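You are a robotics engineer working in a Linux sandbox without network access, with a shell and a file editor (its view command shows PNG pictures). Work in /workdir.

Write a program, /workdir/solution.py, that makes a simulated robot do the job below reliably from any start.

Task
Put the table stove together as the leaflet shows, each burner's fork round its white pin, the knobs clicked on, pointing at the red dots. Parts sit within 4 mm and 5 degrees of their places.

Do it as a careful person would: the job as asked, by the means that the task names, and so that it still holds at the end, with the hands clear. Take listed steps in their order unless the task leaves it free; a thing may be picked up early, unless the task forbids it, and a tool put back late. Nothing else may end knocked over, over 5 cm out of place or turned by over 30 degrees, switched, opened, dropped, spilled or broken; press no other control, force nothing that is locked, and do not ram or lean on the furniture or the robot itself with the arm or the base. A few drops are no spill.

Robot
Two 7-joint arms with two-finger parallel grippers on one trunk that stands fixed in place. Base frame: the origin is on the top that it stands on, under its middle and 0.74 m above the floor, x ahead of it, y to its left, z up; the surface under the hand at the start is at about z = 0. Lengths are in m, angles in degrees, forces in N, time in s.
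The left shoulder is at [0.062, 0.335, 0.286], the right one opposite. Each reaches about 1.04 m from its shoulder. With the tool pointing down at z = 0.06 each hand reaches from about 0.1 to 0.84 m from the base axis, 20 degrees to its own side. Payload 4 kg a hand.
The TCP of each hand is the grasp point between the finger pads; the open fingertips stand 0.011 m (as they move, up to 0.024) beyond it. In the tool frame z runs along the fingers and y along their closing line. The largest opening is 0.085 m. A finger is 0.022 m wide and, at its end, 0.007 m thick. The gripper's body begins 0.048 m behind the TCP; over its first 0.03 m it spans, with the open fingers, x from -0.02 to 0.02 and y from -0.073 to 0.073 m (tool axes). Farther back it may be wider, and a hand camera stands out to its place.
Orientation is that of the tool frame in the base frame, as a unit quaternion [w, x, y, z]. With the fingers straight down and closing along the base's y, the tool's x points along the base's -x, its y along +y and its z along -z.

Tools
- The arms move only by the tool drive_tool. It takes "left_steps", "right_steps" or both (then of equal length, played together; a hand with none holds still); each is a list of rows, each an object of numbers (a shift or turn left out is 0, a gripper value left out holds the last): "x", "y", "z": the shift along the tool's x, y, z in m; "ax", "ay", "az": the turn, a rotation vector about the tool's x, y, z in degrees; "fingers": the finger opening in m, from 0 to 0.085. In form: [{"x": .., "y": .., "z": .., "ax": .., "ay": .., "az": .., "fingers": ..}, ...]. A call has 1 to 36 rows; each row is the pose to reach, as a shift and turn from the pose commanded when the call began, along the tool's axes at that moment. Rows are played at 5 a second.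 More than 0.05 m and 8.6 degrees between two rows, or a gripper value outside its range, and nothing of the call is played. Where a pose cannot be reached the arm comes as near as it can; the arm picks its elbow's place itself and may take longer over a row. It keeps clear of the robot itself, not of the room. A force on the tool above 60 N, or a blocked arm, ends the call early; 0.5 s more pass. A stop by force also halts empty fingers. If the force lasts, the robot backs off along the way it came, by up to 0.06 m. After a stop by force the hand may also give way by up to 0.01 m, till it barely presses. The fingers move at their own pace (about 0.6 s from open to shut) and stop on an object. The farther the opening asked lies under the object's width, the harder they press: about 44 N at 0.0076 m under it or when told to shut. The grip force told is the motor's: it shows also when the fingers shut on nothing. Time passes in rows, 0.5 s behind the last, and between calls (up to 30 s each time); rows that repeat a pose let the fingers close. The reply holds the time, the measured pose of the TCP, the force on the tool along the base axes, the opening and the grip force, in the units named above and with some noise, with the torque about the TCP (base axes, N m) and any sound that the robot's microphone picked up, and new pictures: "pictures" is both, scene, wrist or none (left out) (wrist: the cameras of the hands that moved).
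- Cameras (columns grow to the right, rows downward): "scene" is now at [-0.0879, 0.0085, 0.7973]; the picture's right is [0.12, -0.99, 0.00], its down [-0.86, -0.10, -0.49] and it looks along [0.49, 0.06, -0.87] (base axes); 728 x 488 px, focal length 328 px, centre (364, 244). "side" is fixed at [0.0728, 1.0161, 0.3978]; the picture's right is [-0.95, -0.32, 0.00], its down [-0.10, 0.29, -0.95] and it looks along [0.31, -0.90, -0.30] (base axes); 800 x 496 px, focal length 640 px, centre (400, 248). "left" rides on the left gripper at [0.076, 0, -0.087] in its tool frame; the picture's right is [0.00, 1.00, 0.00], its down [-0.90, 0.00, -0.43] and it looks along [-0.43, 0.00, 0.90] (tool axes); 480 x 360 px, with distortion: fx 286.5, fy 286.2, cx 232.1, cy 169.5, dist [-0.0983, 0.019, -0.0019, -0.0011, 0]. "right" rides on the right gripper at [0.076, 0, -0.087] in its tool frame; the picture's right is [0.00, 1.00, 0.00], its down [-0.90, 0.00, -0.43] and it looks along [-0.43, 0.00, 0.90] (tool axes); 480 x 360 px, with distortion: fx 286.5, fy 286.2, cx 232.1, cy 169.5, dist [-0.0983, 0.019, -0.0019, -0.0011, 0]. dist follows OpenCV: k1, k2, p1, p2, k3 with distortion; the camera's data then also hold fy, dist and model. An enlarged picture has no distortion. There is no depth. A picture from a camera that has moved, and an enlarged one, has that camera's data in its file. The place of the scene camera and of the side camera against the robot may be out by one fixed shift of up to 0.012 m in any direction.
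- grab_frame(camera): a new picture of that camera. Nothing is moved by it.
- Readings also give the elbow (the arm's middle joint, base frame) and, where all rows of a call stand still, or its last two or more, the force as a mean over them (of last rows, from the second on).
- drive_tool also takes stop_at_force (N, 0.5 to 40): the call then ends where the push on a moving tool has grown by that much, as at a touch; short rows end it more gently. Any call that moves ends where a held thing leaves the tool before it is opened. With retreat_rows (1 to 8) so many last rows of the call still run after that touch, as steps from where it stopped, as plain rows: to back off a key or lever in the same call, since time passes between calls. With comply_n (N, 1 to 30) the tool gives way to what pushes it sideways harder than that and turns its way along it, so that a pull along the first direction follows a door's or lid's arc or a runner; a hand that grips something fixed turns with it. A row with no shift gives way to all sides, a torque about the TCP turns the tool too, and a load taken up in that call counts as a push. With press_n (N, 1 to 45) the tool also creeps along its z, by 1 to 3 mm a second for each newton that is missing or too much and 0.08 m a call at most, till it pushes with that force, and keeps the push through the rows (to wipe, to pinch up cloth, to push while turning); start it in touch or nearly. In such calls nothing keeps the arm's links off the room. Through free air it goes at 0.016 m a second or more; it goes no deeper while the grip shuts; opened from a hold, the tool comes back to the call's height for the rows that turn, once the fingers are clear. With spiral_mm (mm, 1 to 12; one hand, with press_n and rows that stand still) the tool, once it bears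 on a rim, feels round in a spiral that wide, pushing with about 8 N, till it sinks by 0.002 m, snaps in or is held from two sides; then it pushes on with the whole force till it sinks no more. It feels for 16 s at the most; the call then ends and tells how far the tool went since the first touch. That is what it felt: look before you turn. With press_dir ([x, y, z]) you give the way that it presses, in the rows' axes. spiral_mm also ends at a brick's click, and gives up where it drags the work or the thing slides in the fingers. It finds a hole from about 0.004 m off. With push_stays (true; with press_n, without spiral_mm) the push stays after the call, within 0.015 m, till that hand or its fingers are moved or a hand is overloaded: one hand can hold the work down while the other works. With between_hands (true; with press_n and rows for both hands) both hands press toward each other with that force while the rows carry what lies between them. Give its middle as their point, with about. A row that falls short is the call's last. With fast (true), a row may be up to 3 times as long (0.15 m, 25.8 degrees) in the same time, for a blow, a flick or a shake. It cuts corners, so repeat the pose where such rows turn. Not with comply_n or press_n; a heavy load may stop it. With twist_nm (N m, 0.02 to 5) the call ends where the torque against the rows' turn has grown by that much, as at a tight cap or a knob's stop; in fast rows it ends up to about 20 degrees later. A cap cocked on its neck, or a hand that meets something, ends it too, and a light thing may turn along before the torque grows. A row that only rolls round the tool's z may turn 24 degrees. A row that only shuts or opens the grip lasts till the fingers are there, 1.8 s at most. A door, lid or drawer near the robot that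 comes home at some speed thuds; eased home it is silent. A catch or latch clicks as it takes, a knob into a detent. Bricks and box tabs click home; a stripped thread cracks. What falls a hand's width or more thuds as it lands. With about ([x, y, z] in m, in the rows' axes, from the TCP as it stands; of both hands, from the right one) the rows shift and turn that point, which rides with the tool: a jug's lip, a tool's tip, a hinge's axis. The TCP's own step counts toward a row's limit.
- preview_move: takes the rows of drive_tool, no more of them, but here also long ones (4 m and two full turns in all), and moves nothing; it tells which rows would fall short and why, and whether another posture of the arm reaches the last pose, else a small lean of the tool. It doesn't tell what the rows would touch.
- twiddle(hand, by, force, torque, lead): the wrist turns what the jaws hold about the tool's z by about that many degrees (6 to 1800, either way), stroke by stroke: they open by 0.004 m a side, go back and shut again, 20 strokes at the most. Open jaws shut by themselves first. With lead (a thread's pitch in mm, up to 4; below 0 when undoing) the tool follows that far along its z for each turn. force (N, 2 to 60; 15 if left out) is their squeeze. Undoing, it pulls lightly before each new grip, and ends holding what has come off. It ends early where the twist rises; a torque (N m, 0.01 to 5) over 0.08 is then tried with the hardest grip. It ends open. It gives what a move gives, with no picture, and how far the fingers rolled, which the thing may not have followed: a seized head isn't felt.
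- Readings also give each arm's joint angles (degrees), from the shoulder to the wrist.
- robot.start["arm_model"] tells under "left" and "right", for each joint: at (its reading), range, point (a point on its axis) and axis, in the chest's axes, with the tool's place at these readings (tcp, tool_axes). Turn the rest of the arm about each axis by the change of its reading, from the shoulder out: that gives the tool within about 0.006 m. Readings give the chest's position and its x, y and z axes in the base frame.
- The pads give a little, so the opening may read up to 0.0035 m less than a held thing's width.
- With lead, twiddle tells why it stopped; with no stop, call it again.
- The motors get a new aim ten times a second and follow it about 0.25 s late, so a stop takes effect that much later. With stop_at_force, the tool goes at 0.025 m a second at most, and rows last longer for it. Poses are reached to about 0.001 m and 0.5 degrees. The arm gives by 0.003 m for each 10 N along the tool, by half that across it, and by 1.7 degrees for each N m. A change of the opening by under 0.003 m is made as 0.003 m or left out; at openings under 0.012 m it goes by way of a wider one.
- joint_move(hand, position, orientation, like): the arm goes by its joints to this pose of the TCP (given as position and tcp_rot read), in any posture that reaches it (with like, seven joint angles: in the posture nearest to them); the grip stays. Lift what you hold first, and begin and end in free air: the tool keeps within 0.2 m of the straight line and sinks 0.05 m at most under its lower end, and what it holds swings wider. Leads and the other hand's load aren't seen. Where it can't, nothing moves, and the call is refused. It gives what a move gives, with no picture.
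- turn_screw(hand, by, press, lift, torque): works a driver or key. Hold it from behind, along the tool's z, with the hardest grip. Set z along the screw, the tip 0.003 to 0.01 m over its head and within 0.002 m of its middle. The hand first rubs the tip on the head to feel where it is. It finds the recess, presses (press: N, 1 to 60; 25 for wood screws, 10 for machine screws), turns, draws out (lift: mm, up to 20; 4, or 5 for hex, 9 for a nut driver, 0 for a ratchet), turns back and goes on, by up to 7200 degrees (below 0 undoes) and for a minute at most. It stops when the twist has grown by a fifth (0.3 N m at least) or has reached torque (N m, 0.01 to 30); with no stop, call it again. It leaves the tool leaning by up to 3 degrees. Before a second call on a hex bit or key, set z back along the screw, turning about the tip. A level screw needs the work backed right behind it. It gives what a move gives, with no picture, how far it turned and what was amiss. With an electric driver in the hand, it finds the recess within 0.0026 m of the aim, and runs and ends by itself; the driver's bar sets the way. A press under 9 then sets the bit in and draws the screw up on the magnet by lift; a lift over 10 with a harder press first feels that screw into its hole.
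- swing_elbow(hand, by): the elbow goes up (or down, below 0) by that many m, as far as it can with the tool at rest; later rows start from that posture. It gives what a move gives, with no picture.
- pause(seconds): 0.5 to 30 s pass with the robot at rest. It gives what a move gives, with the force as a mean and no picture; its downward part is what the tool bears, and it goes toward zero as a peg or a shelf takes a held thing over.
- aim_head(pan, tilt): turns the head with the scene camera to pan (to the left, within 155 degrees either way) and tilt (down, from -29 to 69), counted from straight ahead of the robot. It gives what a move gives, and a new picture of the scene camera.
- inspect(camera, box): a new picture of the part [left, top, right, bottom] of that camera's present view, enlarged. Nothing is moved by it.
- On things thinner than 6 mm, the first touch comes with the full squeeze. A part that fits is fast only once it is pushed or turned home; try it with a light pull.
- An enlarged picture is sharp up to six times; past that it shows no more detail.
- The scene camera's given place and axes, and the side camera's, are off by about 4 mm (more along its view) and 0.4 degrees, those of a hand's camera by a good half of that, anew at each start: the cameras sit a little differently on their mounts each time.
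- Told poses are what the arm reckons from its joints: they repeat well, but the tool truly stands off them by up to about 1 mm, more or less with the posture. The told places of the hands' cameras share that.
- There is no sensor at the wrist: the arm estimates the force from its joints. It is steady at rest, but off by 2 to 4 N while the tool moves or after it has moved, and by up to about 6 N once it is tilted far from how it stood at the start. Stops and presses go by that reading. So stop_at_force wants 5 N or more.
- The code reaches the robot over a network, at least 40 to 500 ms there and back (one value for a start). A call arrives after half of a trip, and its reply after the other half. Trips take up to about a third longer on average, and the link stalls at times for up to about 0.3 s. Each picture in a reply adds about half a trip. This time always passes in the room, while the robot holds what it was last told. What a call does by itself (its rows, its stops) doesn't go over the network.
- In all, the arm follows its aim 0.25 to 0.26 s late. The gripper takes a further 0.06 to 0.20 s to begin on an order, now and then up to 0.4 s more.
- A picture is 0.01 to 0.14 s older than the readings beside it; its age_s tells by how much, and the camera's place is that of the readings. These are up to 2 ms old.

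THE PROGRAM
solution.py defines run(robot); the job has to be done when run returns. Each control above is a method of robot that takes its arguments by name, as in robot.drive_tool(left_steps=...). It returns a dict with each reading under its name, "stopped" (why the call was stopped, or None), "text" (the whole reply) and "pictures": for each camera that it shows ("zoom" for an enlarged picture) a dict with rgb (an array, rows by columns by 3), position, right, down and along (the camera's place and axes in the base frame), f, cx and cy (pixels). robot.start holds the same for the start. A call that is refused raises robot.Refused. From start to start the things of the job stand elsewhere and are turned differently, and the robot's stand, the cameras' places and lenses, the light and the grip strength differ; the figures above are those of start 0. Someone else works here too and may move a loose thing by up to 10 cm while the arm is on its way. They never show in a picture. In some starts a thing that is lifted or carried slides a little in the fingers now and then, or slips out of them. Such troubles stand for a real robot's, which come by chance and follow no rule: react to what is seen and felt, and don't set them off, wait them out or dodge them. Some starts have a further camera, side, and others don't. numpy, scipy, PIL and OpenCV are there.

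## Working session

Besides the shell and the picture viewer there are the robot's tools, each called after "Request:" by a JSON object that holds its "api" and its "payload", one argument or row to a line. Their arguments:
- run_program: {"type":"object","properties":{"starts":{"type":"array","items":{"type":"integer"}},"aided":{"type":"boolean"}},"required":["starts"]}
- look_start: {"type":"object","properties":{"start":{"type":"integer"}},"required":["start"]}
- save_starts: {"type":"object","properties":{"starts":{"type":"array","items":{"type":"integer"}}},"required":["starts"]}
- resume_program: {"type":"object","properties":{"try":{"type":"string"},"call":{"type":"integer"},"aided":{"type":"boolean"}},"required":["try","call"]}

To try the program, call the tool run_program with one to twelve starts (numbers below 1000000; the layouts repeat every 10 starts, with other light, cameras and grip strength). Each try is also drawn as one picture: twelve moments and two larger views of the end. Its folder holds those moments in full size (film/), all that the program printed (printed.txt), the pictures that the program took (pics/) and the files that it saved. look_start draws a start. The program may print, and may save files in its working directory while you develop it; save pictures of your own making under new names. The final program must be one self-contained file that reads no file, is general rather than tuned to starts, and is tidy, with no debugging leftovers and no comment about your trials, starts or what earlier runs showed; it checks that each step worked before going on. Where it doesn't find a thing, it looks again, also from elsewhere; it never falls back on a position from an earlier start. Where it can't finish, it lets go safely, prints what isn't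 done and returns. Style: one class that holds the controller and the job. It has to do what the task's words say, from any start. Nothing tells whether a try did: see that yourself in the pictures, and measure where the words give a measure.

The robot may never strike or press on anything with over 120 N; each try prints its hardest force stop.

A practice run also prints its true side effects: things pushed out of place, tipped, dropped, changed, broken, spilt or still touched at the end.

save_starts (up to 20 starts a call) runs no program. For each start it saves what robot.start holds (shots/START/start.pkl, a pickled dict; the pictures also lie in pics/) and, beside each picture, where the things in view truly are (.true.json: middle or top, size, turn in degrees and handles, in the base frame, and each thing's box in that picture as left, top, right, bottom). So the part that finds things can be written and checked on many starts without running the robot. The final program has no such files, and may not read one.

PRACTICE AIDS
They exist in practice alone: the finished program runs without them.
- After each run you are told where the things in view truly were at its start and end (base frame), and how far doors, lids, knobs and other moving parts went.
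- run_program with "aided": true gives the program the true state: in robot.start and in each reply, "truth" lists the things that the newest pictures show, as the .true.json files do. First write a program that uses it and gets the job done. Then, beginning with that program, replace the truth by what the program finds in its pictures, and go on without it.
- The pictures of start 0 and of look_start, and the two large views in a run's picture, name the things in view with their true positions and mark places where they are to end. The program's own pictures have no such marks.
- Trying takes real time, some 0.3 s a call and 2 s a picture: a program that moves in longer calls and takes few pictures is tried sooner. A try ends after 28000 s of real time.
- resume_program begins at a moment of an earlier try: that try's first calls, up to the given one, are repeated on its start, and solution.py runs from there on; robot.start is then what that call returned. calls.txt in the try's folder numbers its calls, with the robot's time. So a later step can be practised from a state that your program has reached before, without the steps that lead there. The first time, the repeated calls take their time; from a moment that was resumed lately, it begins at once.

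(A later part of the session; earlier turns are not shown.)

View /workdir/tmp/a.png

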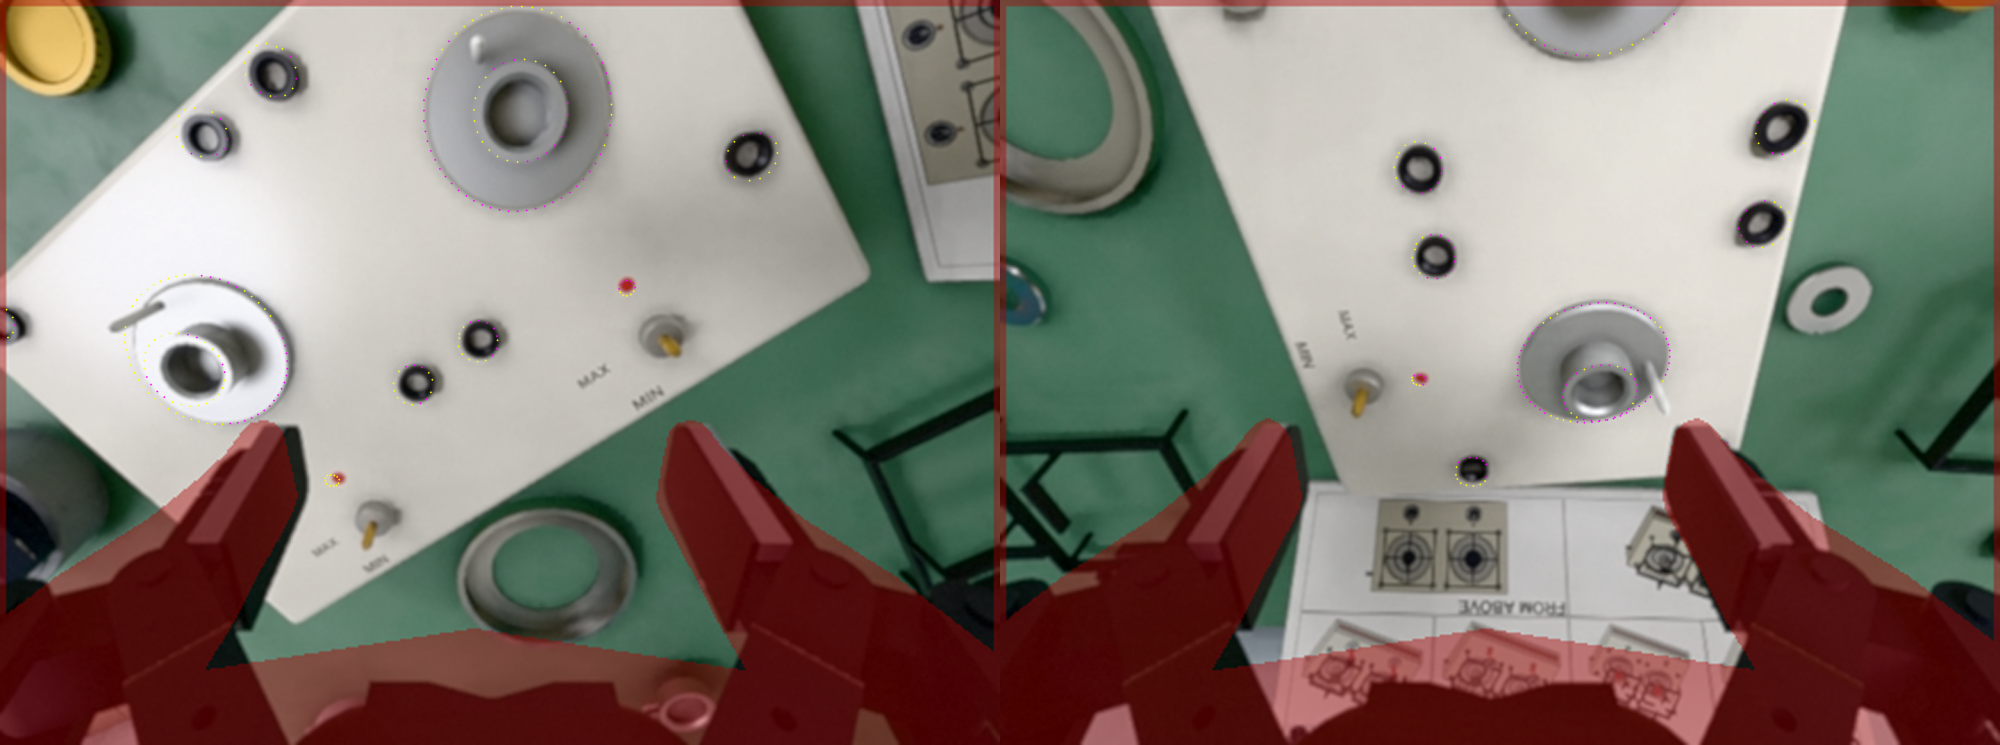

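```bash
cd /workdir; wc -l src/*; cat src/a_geo.py src/b_see.py
```

```text
  336 src/a_geo.py
  302 src/b_see.py
  364 src/c_ctl.py
  200 src/d_job.py
 1202 total
"""Assembles the two-burner table stove in the order of its leaflet.

Lengths are millimetres, angles degrees, poses 4x4 matrices in the base frame. Every thing is a
union of upright prisms in its own frame. The same prisms give the edges that are matched in the
pictures and the obstacles that the arms keep clear of.
"""
import itertools
from types import SimpleNamespace

import cv2
import numpy as np
from scipy.spatial.transform import Rotation

X, Y, Z = 0, 1, 2
SERIALS = itertools.count()  # every thing and shape carries one, so that it equals only itself
inv = np.linalg.inv


# ---------------------------------------------------------------- poses

def turn(axis, degrees):
    """The pose(s) turned about one coordinate axis."""
    angle = np.radians(degrees)
    pose = np.tile(np.eye(4), np.shape(angle) + (1, 1))
    i, j = (axis + 1) % 3, (axis + 2) % 3
    pose[..., i, i] = pose[..., j, j] = np.cos(angle)
    pose[..., j, i], pose[..., i, j] = np.sin(angle), -np.sin(angle)
    return pose


def shift(x=0., y=0., z=0.):
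    """The pose(s) shifted along the coordinate axes."""
    offset = np.stack(np.broadcast_arrays(x, y, z), -1)
    pose = np.tile(np.eye(4), offset.shape[:-1] + (1, 1))
    pose[..., :3, 3] = offset
    return pose


def pose_of(twist):
    """The pose for a shift (three numbers) and a rotation vector (three more)."""
    pose = shift(*twist[:3])
    pose[:3, :3] = Rotation.from_rotvec(twist[3:], degrees=True).as_matrix()
    return pose


def twist_of(pose):
    return np.r_[pose[:3, 3], Rotation.from_matrix(pose[:3, :3]).as_rotvec(degrees=True)]


def moved(pose, points):
    return points @ pose[..., :3, :3].swapaxes(-1, -2) + pose[..., None, :3, 3]


def length(vectors):
    return np.sqrt((vectors * vectors).sum(-1))


def unit(vectors):
    return vectors / (length(vectors)[..., None] + 1e-9)


def apart(a, b):
    """The level distance between the origins of poses."""
    return length(a[..., :2, 3] - b[..., :2, 3])


def tilt_of(pose):
    return np.degrees(np.arccos(np.clip(pose[..., 2, 2], -1, 1)))


def grid(*axes):
    """All combinations of the given values, as one flat array for each axis."""
    return [values.ravel() for values in np.meshgrid(*axes, indexing='ij')]


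def steps(reach, pitch):
    count = int(round(reach / pitch))
    return np.arange(-count, count + 1) * float(pitch)


# ---------------------------------------------------------------- shapes

UNSEEN, FACE, OUTER, INNER, BLACK, WHITE = range(6)  # which edges of a prism show in pictures


def disc(radius, low, high, look=FACE, hole=0., x=0., y=0.):
    return x, y, 0., 0., radius, hole, low, high, look


def block(x, y, half_x, half_y, low, high, look=FACE):
    return x, y, half_x, half_y, 0., 0., low, high, look


def four_ways(x, y, half_x, half_y, *rest):
    return [(x, y, half_x, half_y, *rest), (-y, x, half_y, half_x, *rest),
            (-x, -y, half_x, half_y, *rest), (y, -x, half_y, half_x, *rest)]


def outline(prism, pitch):
    """Rows of point, direction and facing (1 top, -1 bottom, 0 upright) along a prism's edges."""
    x, y, half_x, half_y, radius, hole, low, high, look = prism
    rim, rows = [], []
    for r in filter(None, (radius * (look != INNER), hole * (look != OUTER))):
        count = int(np.clip(2 * np.pi * r / pitch, 12, 72))
        for a in np.arange(count) * 2 * np.pi / count:
            rim.append((x + r * np.cos(a), y + r * np.sin(a), -np.sin(a), np.cos(a)))
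    if not radius:
        corners = np.array([x, y]) + np.array([(1, 1), (-1, 1), (-1, -1), (1, -1)]) * (half_x, half_y)
        for a, b in zip(corners, np.roll(corners, -1, 0)):
            count = int(np.clip(length(b - a) / pitch, 1, 40))
            rim += [(*(a + (b - a) * (i + .5) / count), *unit(b - a)) for i in range(count)]
            rows += [(*a, z, 0, 0, 1, 0) for z in np.arange(low + pitch / 2, high, pitch)]
    for px, py, dx, dy in rim:
        rows += [(px, py, high, dx, dy, 0, 1), (px, py, low, dx, dy, 0, -1)]
    return np.array(rows, float)


def shape(name, prisms, pitch=3., **traits):
    prisms = np.array(prisms, float)
    outlines = [outline(prism, pitch) for prism in prisms]
    edges = np.vstack(outlines)
    owner = np.repeat(np.arange(len(prisms)), [len(rows) for rows in outlines])
    low, high = edges[:, :3].min(0), edges[:, :3].max(0)
    return SimpleNamespace(serial=next(SERIALS), name=name, prisms=prisms, points=edges[:, :3], ways=edges[:, 3:6], facing=edges[:, 6],
                           owner=owner, look=prisms[owner, 8], pitch=pitch, low=low, high=high, radius=high[0], **traits)


def level_distance(prisms, x, y):
    """Signed distance from the prisms' cross sections; the last axis runs over the prisms."""
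    x, y = x - prisms[:, 0], y - prisms[:, 1]
    a, b = abs(x) - prisms[:, 2], abs(y) - prisms[:, 3]
    outer = np.hypot(np.maximum(a, 0), np.maximum(b, 0)) + np.minimum(np.maximum(a, b), 0) - prisms[:, 4]
    return np.where(prisms[:, 5] > 0, np.maximum(outer, prisms[:, 5] - np.hypot(x, y)), outer)


def distance(prisms, points):
    """Signed distance of points from the nearest prism."""
    a = level_distance(prisms, points[..., :1], points[..., 1:2])
    b = np.maximum(prisms[:, 6] - points[..., 2:], points[..., 2:] - prisms[:, 7])
    return (np.hypot(np.maximum(a, 0), np.maximum(b, 0)) + np.minimum(np.maximum(a, b), 0)).min(-1)


def pierced(prisms, points, rays, start):
    """Whether each line, from `start` along its ray onward, runs through one of the prisms."""
    rays = np.where(abs(rays) < 1e-6, 1e-6, rays)[:, None]
    points = points[:, None]
    half = prisms[:, 2:4] + prisms[:, 4:5]
    a = (np.c_[prisms[:, :2] - half, prisms[:, 6]] - points) / rays
    b = (np.c_[prisms[:, :2] + half, prisms[:, 7]] - points) / rays
    enter, leave = np.maximum(np.minimum(a, b).max(-1), start), np.maximum(a, b).min(-1)
    line, prism = np.nonzero(enter < leave)
    along = np.linspace(enter[line, prism], leave[line, prism], 9)
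    spots = points[line, 0] + along[..., None] * rays[line, 0]
    inside = level_distance(prisms[prism], spots[..., 0], spots[..., 1]).min(0, initial=1) < 1e-6
    return np.bincount(line[inside], minlength=len(points)) > 0


def thing(kind, pose):
    return SimpleNamespace(serial=next(SERIALS), kind=kind, pose=pose, station=None)


# ---------------------------------------------------------------- the stove and its parts
# plane: the height of the outline that is looked for first. fold: how many ways round it fits, 0 for any.
# seat: its place at a station. lead: how far above the seat it is still clear of the stove's fittings.
# width, opening: the fingers on it and round it. tip: the fingertips' height on it.
# holds: where it may be gripped, as x, y and the turn of the hand.

STATIONS = (-92., 92.)
ACROSS = [(0, 0, 0)]
BESIDE_FORK = [(0, 0, angle + side) for side in (90, 270) for angle in (0, -15, 15, -30, 30)]


def burner(name, r):
    prongs = [block(x, r + 4.9, 1.55, 6.1, 17, 24) for x in (-5.15, 5.15)]
    return shape(name, [disc(r, 24, 31, hole=r - 3.7), disc(r, 17, 24, UNSEEN), disc(11.7, 0, 17, UNSEEN), *prongs],
                 2., colour='steel', plane=31, fold=1, seat=(0, 0, 76), lead=42,
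                 width=2 * r, opening=2 * r + 18, tip=18.5, holds=BESIDE_FORK)


def flame_ring(name, r):
    return shape(name, [disc(r, 12, 19, hole=r - 4.7), disc(r, 7, 12, UNSEEN), disc(r - 6, 0, 7, UNSEEN)],
                 colour='brass', plane=19, fold=0, seat=(0, 0, 100), lead=18,
                 width=2 * r, opening=2 * r + 18, tip=8.5, holds=ACROSS)


def cap(name, r):
    return shape(name, [disc(r, 6, 13.5, BLACK), disc(r / 2, 13.5, 16, BLACK), disc(r - 8, 0, 6, BLACK)],
                 colour='black', plane=10, fold=0, seat=(0, 0, 113), lead=14,
                 width=2 * r - .5, opening=2 * r + 18, tip=7, holds=ACROSS)


PAN = shape('drip pan', [disc(65, 2, 16, OUTER, 60.5), disc(60.5, 0, 2, INNER, 40)],
            colour='steel', plane=16, fold=0, seat=(0, 0, 70), lead=48,
            width=4.7, opening=22, tip=7, holds=[(0, 62.5, 0), (0, -62.5, 0)])
SUPPORT = shape('pan support',
                four_ways(72, 0, 2, 72, 0, 0, 26, 38, BLACK) + four_ways(72, 72, 3.1, 3.1, 0, 0, 0, 38, BLACK)
                + four_ways(72, 0, 2, 2, 0, 0, 38, 63, BLACK) + four_ways(50, 0, 24, 2, 0, 0, 63, 74, BLACK),
                6., colour='black', plane=32, fold=4, seat=(0, 0, 70), lead=16,
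                width=4.7, opening=25, tip=62, holds=[(40, 0, 0), (-40, 0, 0)])
KNOB_RING = shape('knob ring', [disc(23.4, 0, 9, hole=11.2)],
                  2., colour='chrome', plane=9, fold=0, seat=(0, -123, 70), lead=30,
                  width=47.2, opening=64, tip=1.5, holds=ACROSS)
KNOB = shape('gas knob', [disc(18, 0, 8, BLACK), block(0, 0, 5.5, 17.3, 8, 27, BLACK), block(0, 10, 1.8, 6.5, 27, 27.1, WHITE)],
             2., colour='black', plane=5, fold=1, seat=(0, -123, 80), lead=20,
             width=11.9, opening=28, tip=10, holds=[(0, 0, 90), (0, 0, 270)])
BURNERS = burner('large burner', 27), burner('small burner', 21)
FLAME_RINGS = flame_ring('large flame ring', 27), flame_ring('small flame ring', 21)
CAPS = cap('large burner cap', 28), cap('small burner cap', 22)
LEAFLET_ORDER = [(kind, station)
                 for pair in ((PAN, PAN), BURNERS, FLAME_RINGS, CAPS, (SUPPORT, SUPPORT), (KNOB_RING, KNOB_RING), (KNOB, KNOB))
                 for station, kind in enumerate(pair)]
PARTS = list({kind.name: kind for kind, _ in LEAFLET_ORDER}.values())


def fittings(x, pin):
    """Cups, plate, socket, pin, red dot, boss and spindle of one station."""
    cups = [disc(9.4, 70, 76, BLACK, x=x + a, y=b) for a in (-72, 72) for b in (-72, 72)]
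    return cups + [disc(39.2, 70, 72, x=x), disc(18, 72, 93, OUTER, 12.3, x), disc(2.5, 72, 113, UNSEEN, x=x, y=pin),
                   disc(3.7, 70, 70.1, x=x, y=-92), disc(10.6, 70, 76, UNSEEN, x=x, y=-123),
                   disc(3, 76, 95, UNSEEN, x=x, y=-123)]


STOVE = shape('stove', [block(0, -33.8, 190, 125, 0, 70, UNSEEN), block(199, -33.8, 9, 110, 0, 55, UNSEEN)]
              + fittings(STATIONS[0], 32.5) + fittings(STATIONS[1], 26.5), 4., colour=None, plane=70, fold=1)
LEAFLET = shape('leaflet', [block(0, 152, 210, 152, -3, 0), block(0, 152, 205, 147, -150, -3, UNSEEN)], 10.)
LEAFLET_SLOPE = 61
TRUNK = shape('trunk', [disc(54, 0, 85), block(-30, 0, 108, 30, 80, 112), block(-140, 0, 85, 80, 720, 900)]
              + [block(4 - .21 * z, 0, 32, 22, z, z + 100) for z in range(110, 720, 100)], 99.)
COLUMN = shape('column', [disc(50, 0, 200), disc(62, 200, 340)], 99.)


# ---------------------------------------------------------------- the arms

HANDS = ('left', 'right')
SHOULDER = {'left': shift(60, 330, 285.7), 'right': shift(60, -330, 285.7)}
JOINT_SIGNS = {'left': np.array([-1, 1, 1, 1, 1, 1, 1]), 'right': np.array([1, 1, -1, 1, -1, 1, -1])}
UPPER_ARM, FOREARM, WRIST_TO_TOOL = 420.8, 314.3, 309.5
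LOWEST = np.array([-150, -60, -1, 14, -80, 4, -163])
HIGHEST = np.array([150, 110, 1, 142.5, 80, 112, 163])
PARKED = {'left': np.array([62., -5, 0, 100, 0, 85, 0]), 'right': np.array([-62., -5, 0, 100, 0, 85, 0])}
LINKS = [shape('upper arm', [disc(55, -UPPER_ARM, 50)], 99.), shape('forearm', [disc(50, -FOREARM, 50)], 99.),
         shape('hand', [disc(50, -WRIST_TO_TOOL, 0), block(30, 0, 75, 75, -150, 25)], 99.)]
FINGERS_DOWN = turn(Y, 180)
WIDE_OPEN = 85.


def links(hand, joints):
    """The poses of elbow, wrist and tool."""
    q = np.moveaxis(joints, -1, 0)
    elbow = SHOULDER[hand] @ turn(Z, q[0]) @ turn(Y, q[1]) @ turn(Z, q[2]) @ shift(z=UPPER_ARM)
    wrist = elbow @ turn(Y, q[3]) @ shift(z=FOREARM)
    return elbow, wrist, wrist @ turn(Z, q[4]) @ turn(Y, q[5]) @ turn(Z, q[6] + 180) @ shift(z=WRIST_TO_TOOL)


def joints_for(hand, tool):
    """The joint angles for tool poses, with the elbow straight above the line from shoulder to wrist."""
    wrist = (inv(SHOULDER[hand]) @ tool @ shift(z=-WRIST_TO_TOOL))[..., :3, 3]
    span = length(wrist)
    bend = np.arccos(np.clip((span ** 2 - UPPER_ARM ** 2 - FOREARM ** 2) / (2 * UPPER_ARM * FOREARM), -1, 1))
    slope = np.arccos(wrist[..., 2] / span) - np.arctan2(FOREARM * np.sin(bend), UPPER_ARM + FOREARM * np.cos(bend))
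    swing = np.arctan2(wrist[..., 1], wrist[..., 0])
    rest = turn(Y, -np.degrees(slope + bend)) @ turn(Z, -np.degrees(swing)) @ tool @ turn(Z, 180)
    return np.degrees(np.stack([swing, slope, 0 * swing, bend, np.arctan2(rest[..., 1, 2], rest[..., 0, 2]),
                                np.arccos(np.clip(rest[..., 2, 2], -1, 1)),
                                np.arctan2(rest[..., 2, 1], -rest[..., 2, 0])], -1))


def strain(joints):
    """A cost that grows toward the joints' limits and is infinite past them."""
    room = np.minimum(joints - LOWEST, HIGHEST - joints)
    cost = (np.clip(1 - room[..., 3:] / (5, 40, 8, 25), 0, 1) ** 2).sum(-1) + np.clip(1 - joints[..., 3] / 35, 0, 1)
    return np.where(room.min(-1) < 0, np.inf, cost + .3 * (joints[..., 6] / 160) ** 2)


def fingertip(opening):
    """How far the fingertips stand beyond the tool point; they swing on parallel links."""
    return 10.6 + 57.15 * (np.sqrt(1 - ((opening / 2 - 5) / 57.15) ** 2) - .7547)


def finger_sections(opening, side):
    """Rows of balls (x, y, z, radius) in the tool frame, from a finger's tip back to its knuckle."""
    tip = fingertip(opening)
    rows = [[(x, side * (opening / 2 + r), tip - back, r) for x in xs]
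            for back, r, xs in ((3.5, 3.5, (-7.5, 0, 7.5)), (11, 3.8, (-7.2, 0, 7.2)), (21, 5.5, (-5.5, 5.5)),
                                (33, 8, (-4, 4)), (47, 13, (0,)))]
    return [np.array(row) for row in rows + [[(0, side * (42 + opening / 7), -63, 20)]]]


def hand_balls(opening):
    body = [(0, 0, -72, 26), (0, 0, -105, 42), (0, 0, -150, 45), (0, 0, -200, 47), (0, 0, -255, 48),
            (76, -22, -100, 26), (76, 22, -100, 26), (45, 0, -125, 32)]
    return np.vstack(finger_sections(opening, 1) + finger_sections(opening, -1) + [body])


def clearance(hand, joints, balls, obstacles):
    """For each posture and each obstacle, the gap to the arm and to the balls that ride on the tool."""
    elbow, wrist, tool = links(hand, joints)
    limb = np.array([(0, 0, -back) for back in (0, 80, 160, 240)], float)
    centres = np.concatenate([moved(elbow, limb[:3]), moved(wrist, limb), moved(tool, balls[:, :3])], -2)
    radii = np.broadcast_to(np.r_[[52.] * 7, balls[:, 3]], centres.shape[:-1])
    gaps = np.empty(joints.shape[:-1] + (len(obstacles),))
    for i, obstacle in enumerate(obstacles):
        kind, local = obstacle.kind, moved(inv(obstacle.pose), centres)
        gap = np.maximum(kind.low - local, local - kind.high).max(-1) - radii
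        near = gap < 30
        gap[near] = distance(kind.prisms, local[near]) - radii[near]
        gaps[..., i] = gap.min(-1)
    return gaps


LEANS = np.array([0, 8, -8, 16, -16, 23, -23, 30, -30])
< truncated lines 318-361 >
...ure['position']))
    pose[:3, :3] = Rotation.from_matrix(np.transpose([picture[axis] for axis in ('right', 'down', 'along')])).as_matrix()
    rgb = picture['rgb'].astype(np.float32)
    gx, gy, weight, field = slopes(rgb)
    free = np.zeros(rgb.shape[:2], np.uint8)
    free[3:-3, 3:-3] = 1
    return SimpleNamespace(pose=pose @ mount, f=picture['f'], centre=np.array([picture['cx'], picture['cy']]) - .5,
                           rgb=rgb, gx=gx, gy=gy, weight=weight, field=field, free=free)


def pixels(view, points, camera=None):
    local = moved(inv(view.pose if camera is None else camera), points)
    return local[..., :2] / np.maximum(local[..., 2:], 1) * view.f + view.centre


def pixel_size(view, points):
    return np.maximum(moved(inv(view.pose), points)[..., 2], 1) / view.f


def lookup(image, spots):
    """The pixels nearest to the spots; the picture's border stands for all that lies outside."""
    rows, columns = image.shape[:2]
    return image[np.clip(spots[..., 1] + .5, 0, rows - 1).astype(int), np.clip(spots[..., 0] + .5, 0, columns - 1).astype(int)]


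def blank_out(view, balls):
    """Marks as hidden what lies behind the hull of these balls (x, y, z, radius)."""
    circle = turn(Z, np.arange(0, 360, 30))[:, :2, 0]
    radii = balls[:, 3] / pixel_size(view, balls[:, :3]) + 3
    rim = pixels(view, balls[:, :3])[:, None] + radii[:, None, None] * circle
    cv2.fillConvexPoly(view.free, cv2.convexHull(np.clip(rim, -9999, 9999).reshape(-1, 2).astype(np.int32)), 0)


def in_sight(view, points, others):
    """Which points lie in the picture with neither the fingers nor one of the other things before them."""
    seen = lookup(view.free, pixels(view, points)) > 0
    for other in others:
        local = moved(inv(other.pose), np.vstack([points[seen], view.pose[:3, 3]]))
        seen[seen] = ~pierced(other.kind.prisms, local[:-1], unit(local[-1] - local[:-1]), 1.5)
    return seen


def visible_edges(view, kind, pose, others=()):
    """The edge points that should show: rims of faces turned to the camera, and black prisms' contours.

    Returns their places and directions in the kind's frame, and which side of each is the brighter.
    """
    rays = unit((inv(pose) @ view.pose)[:3, 3] - kind.points)
    index = np.flatnonzero(np.where(kind.look == BLACK, True, (kind.look != UNSEEN) & (kind.facing * rays[:, 2] > .15)))
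    index = index[in_sight(view, moved(pose, kind.points[index]), [thing(kind, pose), *others])]
    points, ways, rays, look = kind.points[index], kind.ways[index], rays[index], kind.look[index]
    side = unit(np.cross(ways, rays))
    black = kind.prisms[kind.prisms[:, 8] == BLACK]
    contour = pierced(black, points - .4 * side, rays, -999) * 1. - pierced(black, points + .4 * side, rays, -999)
    keep = ((look != BLACK) | (contour != 0)) & (abs((ways * rays).sum(1)) < .93)
    return points[keep], ways[keep], np.select([look == BLACK, look == WHITE], [contour, -1.], 0)[keep]


def projected(view, poses, points, ways):
    spots = pixels(view, moved(poses, points))
    return spots, unit(pixels(view, moved(poses, points + .5 * ways)) - spots)


def doubled(ways):
    return np.stack([ways[..., 0] ** 2 - ways[..., 1] ** 2, 2 * ways[..., 0] * ways[..., 1]], -1)


def agreement(view, edges, poses, blur):
    """For each pose, how well each edge point lies on an edge of the picture that runs the same way."""
    spots, ways = projected(view, poses, *edges[:2])
    field = cv2.GaussianBlur(view.field, (0, 0), blur) if blur > .5 else view.field
    return (lookup(field, spots) * doubled(ways)).sum(-1) * lookup(view.free, spots)


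def nearest_edges(view, pose, edges, reach):
    """Looks across each edge point for the picture's edge. Returns its pixel, the normal and whether it is there."""
    spots, ways = projected(view, pose, *edges[:2])
    normals = ways[:, ::-1] * (-1, 1)
    offsets = steps(reach + 1, .5)
    probe = (spots[:, None] + offsets[:, None] * normals[:, None]).astype(np.float32)
    gx, gy = (cv2.remap(image, probe, None, cv2.INTER_CUBIC) for image in (view.gx, view.gy))
    across, along = (gx * axis[:, None, :1] + gy * axis[:, None, 1:] for axis in (normals, ways))
    size = length(across)
    strength = (size - length(along)) * lookup(view.weight, probe)
    strength *= np.where(across.sum(2) * edges[2][:, None] < 0, .4, 1)
    peak = (size >= np.roll(size, 1, 1)) & (size > np.roll(size, -1, 1)) & (strength > FAINTEST_EDGE)
    peak[:, [0, -1]] = False
    merit = np.where(peak, np.sqrt(abs(strength)) * np.exp(-(offsets / reach) ** 2), 0)
    best, row = np.clip(merit.argmax(1), 1, len(offsets) - 2), np.arange(len(spots))
    before, at, after = (size[row, best + i] for i in (-1, 0, 1))
    offset = offsets[best] + .25 * np.clip((before - after) / (before - 2 * at + after - 1e-6), -1, 1)
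    return spots + offset[:, None] * normals, normals, peak.any(1)


def adjust(views, kind, place, spread, reaches, others=()):
    """Fits a kind's edges to the views by robust least squares.

    `place(x)` gives the thing's pose and a correction of the cameras for the unknowns x, whose
    likely sizes are `spread`. `reaches` tell how far to look for edges in each round.
    """
    spread = np.array(spread, float)
    x = np.zeros(len(spread))
    for reach in reaches:
        pose, mount = place(x)
        pairs = []
        for view in views:
            seen = SimpleNamespace(**{**vars(view), 'pose': view.pose @ mount})
            edges = visible_edges(seen, kind, pose, others)
            if len(edges[0]):
                span = max(reach / np.median(pixel_size(seen, moved(pose, edges[0]))), 1.5)
                spots, normals, there = nearest_edges(seen, pose, edges, span)
                pairs.append((view, edges[0][there], spots[there], normals[there], span))
        if not pairs:
            break

        def misses(x):
            pose, mount = place(x)
            return np.concatenate([((pixels(view, moved(pose, points), view.pose @ mount) - spots) * normals).sum(1)
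                                   for view, points, spots, normals, _ in pairs])

        scale = np.concatenate([np.full(len(points), span / 3) for _, points, _, _, span in pairs])
        miss = misses(x)
        slope = np.transpose([(misses(x + .01 * change) - miss) / .01 for change in np.diag(spread)])
        step = np.zeros(len(x))
        for _ in range(6):
            weighted = slope.T * (.3 / (scale ** 2 + (miss + slope @ step) ** 2))
            step = -np.linalg.solve(weighted @ slope + np.eye(len(x)), weighted @ miss + x / np.maximum(spread, 1e-9))
        x = x + step * spread
    return x


def sighting(view, kind, pose, others=()):
    """A thing at this pose, with the share of its visible edges that the picture bears out."""
    found = thing(kind, pose)
    edges = visible_edges(view, kind, pose, others)
    found.count, found.share, found.shown = len(edges[0]), 0., 0.
    if found.count > 8:
        found.pixel = float(np.median(pixel_size(view, moved(pose, edges[0]))))
        slack = max(.55 / found.pixel, 1.)
        spots, _, there = nearest_edges(view, pose, edges, slack)
        found.share = np.mean(there & (length(spots - pixels(view, moved(pose, edges[0]))) < slack))
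        found.shown = in_sight(view, moved(pose, kind.points[::5]), others).mean()
    found.evidence = found.count * kind.pitch * (found.share - .45)
    return found


def refined(view, kind, pose, spread, reaches, others=()):
    x = adjust([view], kind, lambda x: (pose @ pose_of(x), np.eye(4)), spread, reaches, others)
    return sighting(view, kind, pose @ pose_of(x), others)


def best_of(view, kind, pose, changes, pitch, others=()):
    """Of the changes of a pose, the one that suits the picture best, and how well."""
    edges = visible_edges(view, kind, pose, others)
    if not len(edges[0]):
        return 0., pose
    blur = .4 * pitch / np.median(pixel_size(view, moved(pose, edges[0])))
    scores = (agreement(view, edges, pose @ changes, blur) - .4).sum(-1)
    return scores.max(), pose @ changes[scores.argmax()]


def settle(view, kind, pose, reach, turns=(0,), others=()):
    """Finds a level thing that lies within `reach` of a pose and is turned by about one of `turns`."""
    pitch = max(reach / 4, 1.)
    changes = shift(*grid(steps(reach, pitch), steps(reach, pitch)))
    tries = [best_of(view, kind, pose @ turn(Z, angle), changes, pitch, others) for angle in turns]
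    pose = max(tries, key=lambda attempt: attempt[0])[1]
    return refined(view, kind, pose, (4, 4, 0, 0, 0, 5 * bool(kind.fold)), (pitch + 1, 1.5, 1, .7), others)


def plan_view(view, image, area, level, pitch):
    """The image as seen from above on the plane at `level`, over area = (x0, y0, x1, y1)."""
    to_camera = inv(view.pose) @ shift(area[0], area[1], level)
    lens = np.array([[view.f, 0, view.centre[0]], [0, view.f, view.centre[1]], [0, 0, 1]])
    size = tuple(int((area[i + 2] - area[i]) / pitch) + 1 for i in (0, 1))
    return cv2.warpPerspective(image, lens @ to_camera[:3, [0, 1, 3]] * (pitch, pitch, 1), size,
                               flags=cv2.INTER_LINEAR | cv2.WARP_INVERSE_MAP)


def candidates(view, kind, area, level, count):
    """Poses in the area at which the kind's main outline may lie, best first."""
    size = kind.high[0] - kind.low[0]
    pitch, z = (4. if size > 140 else 1.5), level + kind.plane
    area = np.add(area, np.multiply((-1, -1, 1, 1), size / 2))
    pixel = float(np.median(pixel_size(view, np.array([[*area[:2], z], [*area[2:], z]]))))
    rgb = cv2.GaussianBlur(view.rgb, (0, 0), np.clip(.4 * pitch / pixel, .3, 4))
    field = slopes(plan_view(view, rgb, area, z, pitch))[3] * plan_view(view, view.free, area, z, pitch)[..., None]
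    low, high = kind.prisms[kind.owner, 6:8].T
    cut = (low <= kind.plane) & (kind.plane <= high) & (kind.facing > 0)
    half = int(length(kind.points[:, :2]).max() / pitch) + 2
    angles = np.arange(0, 360 / kind.fold, 500 / size ** .8) if size > 140 else [0]
    scores = []
    for angle in angles:
        spots = np.round(moved(turn(Z, angle), kind.points[cut])[:, :2] / pitch).astype(int) + half
        kernel = np.zeros((2 * half + 1, 2 * half + 1, 2), np.float32)
        np.add.at(kernel, (spots[:, 1], spots[:, 0]), doubled(moved(turn(Z, angle), kind.ways[cut])) / cut.sum())
        scores.append(sum(cv2.filter2D(field[..., i], -1, kernel[..., i], borderType=cv2.BORDER_CONSTANT) for i in (0, 1)))
    score, which = np.max(scores, 0), np.argmax(scores, 0)
    poses = []
    while len(poses) < count and score.max() > .2:
        row, column = np.unravel_index(score.argmax(), score.shape)
        poses.append(shift(area[0] + column * pitch, area[1] + row * pitch, level) @ turn(Z, angles[which[row, column]]))
        cv2.circle(score, (int(column), int(row)), int(size / pitch / 3), 0, -1)
    return poses


def greenness(rgb):
    red, green, blue = np.moveaxis(np.log(rgb + 8), -1, 0)
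    return np.minimum(green - (red + blue) / 2, 2 * (green - red))


def colour_fits(view, kind, pose):
    """Whether the top faces have the kind's colour."""
    x, y = grid(*[np.linspace(-kind.radius, kind.radius, 31)] * 2)
    inside = level_distance(kind.prisms, x[:, None], y[:, None]) < -1.2
    top = np.where(inside, kind.prisms[:, 7], 0).max(1)
    spots = pixels(view, moved(pose, np.c_[x, y, top][inside.any(1)]))
    colours = lookup(view.rgb, spots)[lookup(view.free, spots) > 0]
    if len(colours) < 5:
        return False
    brass = np.mean(colours[:, 0] + 5 > 1.6 * (colours[:, 2] + 5)) > .5
    if kind.colour == 'black':
        return not brass and np.percentile(colours.mean(1), 25) < .75 * np.median(view.rgb[::8, ::8])
    return brass == (kind.colour == 'brass') and (kind.colour == 'chrome' or np.median(greenness(colours)) < .12)


def recognise(view, kind, pose, reach, others=()):
    """The part of this kind that stands about there, turned any way, or None."""
    if kind.fold == 4:
        found = settle(view, kind, pose, reach + 8, steps(9, 3), others)
    else:
        found = settle(view, kind, pose, reach, np.arange(0, 360, 15) if kind is KNOB else (0,), others)
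        if kind in BURNERS and found.share > .4:
            found = settle(view, kind, found.pose, 0, np.arange(0, 360, 5), others)
    return found if found.share > .6 and found.shown > .45 and colour_fits(view, kind, found.pose) else None


def parts_in(view, kinds, area, others):
    """The parts that stand on the table within the area; where two readings overlap the stronger counts."""
    found = []
    for kind in kinds:
        for pose in candidates(view, kind, area, 0, 3 if kind.radius > 60 else 6):
            if in_sight(view, moved(pose, kind.points[::9]), others).mean() > .4:
                found.append(recognise(view, kind, pose, 3, others))
    kept = []
    for part in sorted(filter(None, found), key=lambda part: -part.evidence):
        if not any(overlap(part, other) for other in kept):
            kept.append(part)
    return kept


def overlap(a, b):
    return apart(a.pose, b.pose) < .75 * (a.kind.radius + b.kind.radius) and abs(a.pose[2, 3] - b.pose[2, 3]) < 30


def find_table(views):
    """The pose and the half sizes of the green top, with x pointing away from the robot."""
    area, pitch, green = (-400, -1300, 1150, 1300), 5, 0
    for view in views:
        green |= (plan_view(view, greenness(cv2.GaussianBlur(view.rgb, (0, 0), 1)), area, 0, pitch) > .1).astype(np.uint8)
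    _, labels, stats, _ = cv2.connectedComponentsWithStats(cv2.morphologyEx(green, cv2.MORPH_OPEN, np.ones((9, 9))))
    large = np.flatnonzero(stats[1:, cv2.CC_STAT_AREA] > (150 / pitch) ** 2) + 1
    if not len(large):
        return None
    spots = np.argwhere(np.isin(labels, large))[:, ::-1] * pitch + area[:2]
    centre, size, angle = cv2.minAreaRect(spots.astype(np.float32))
    quarters = round(angle / 90)
    return SimpleNamespace(pose=shift(*centre) @ turn(Z, angle - 90 * quarters), half=np.roll(size, quarters) / 2)


def find_leaflet(view, table, others):
    """The leaflet's board, which stands on the table and faces the robot."""
    upright = turn(Z, -90) @ turn(X, LEAFLET_SLOPE)
    x, y = grid(steps(table.half[0] - 150, 8), steps(table.half[1] - 200, 8))
    edges = LEAFLET.points[LEAFLET.facing > 0][:240:2], LEAFLET.ways[LEAFLET.facing > 0][:240:2]
    edges = [part[:int(((LEAFLET.owner == 0) & (LEAFLET.facing > 0)).sum()) // 2] for part in edges]
    tries = []
    for angle in steps(12, 3):
        poses = table.pose @ shift(x, y) @ turn(Z, angle) @ upright
        scores = agreement(view, edges, poses, 1.2).mean(-1)
        tries.append((scores.max(), poses[scores.argmax()] @ inv(upright)))
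    foot = max(tries, key=lambda attempt: attempt[0])[1]
    x = adjust([view], LEAFLET, lambda x: (foot @ pose_of(x) @ upright, np.eye(4)), (9, 9, 4, 0, 2, 2), (10, 6, 4), others)
    return sighting(view, LEAFLET, foot @ pose_of(x) @ upright, others)
```

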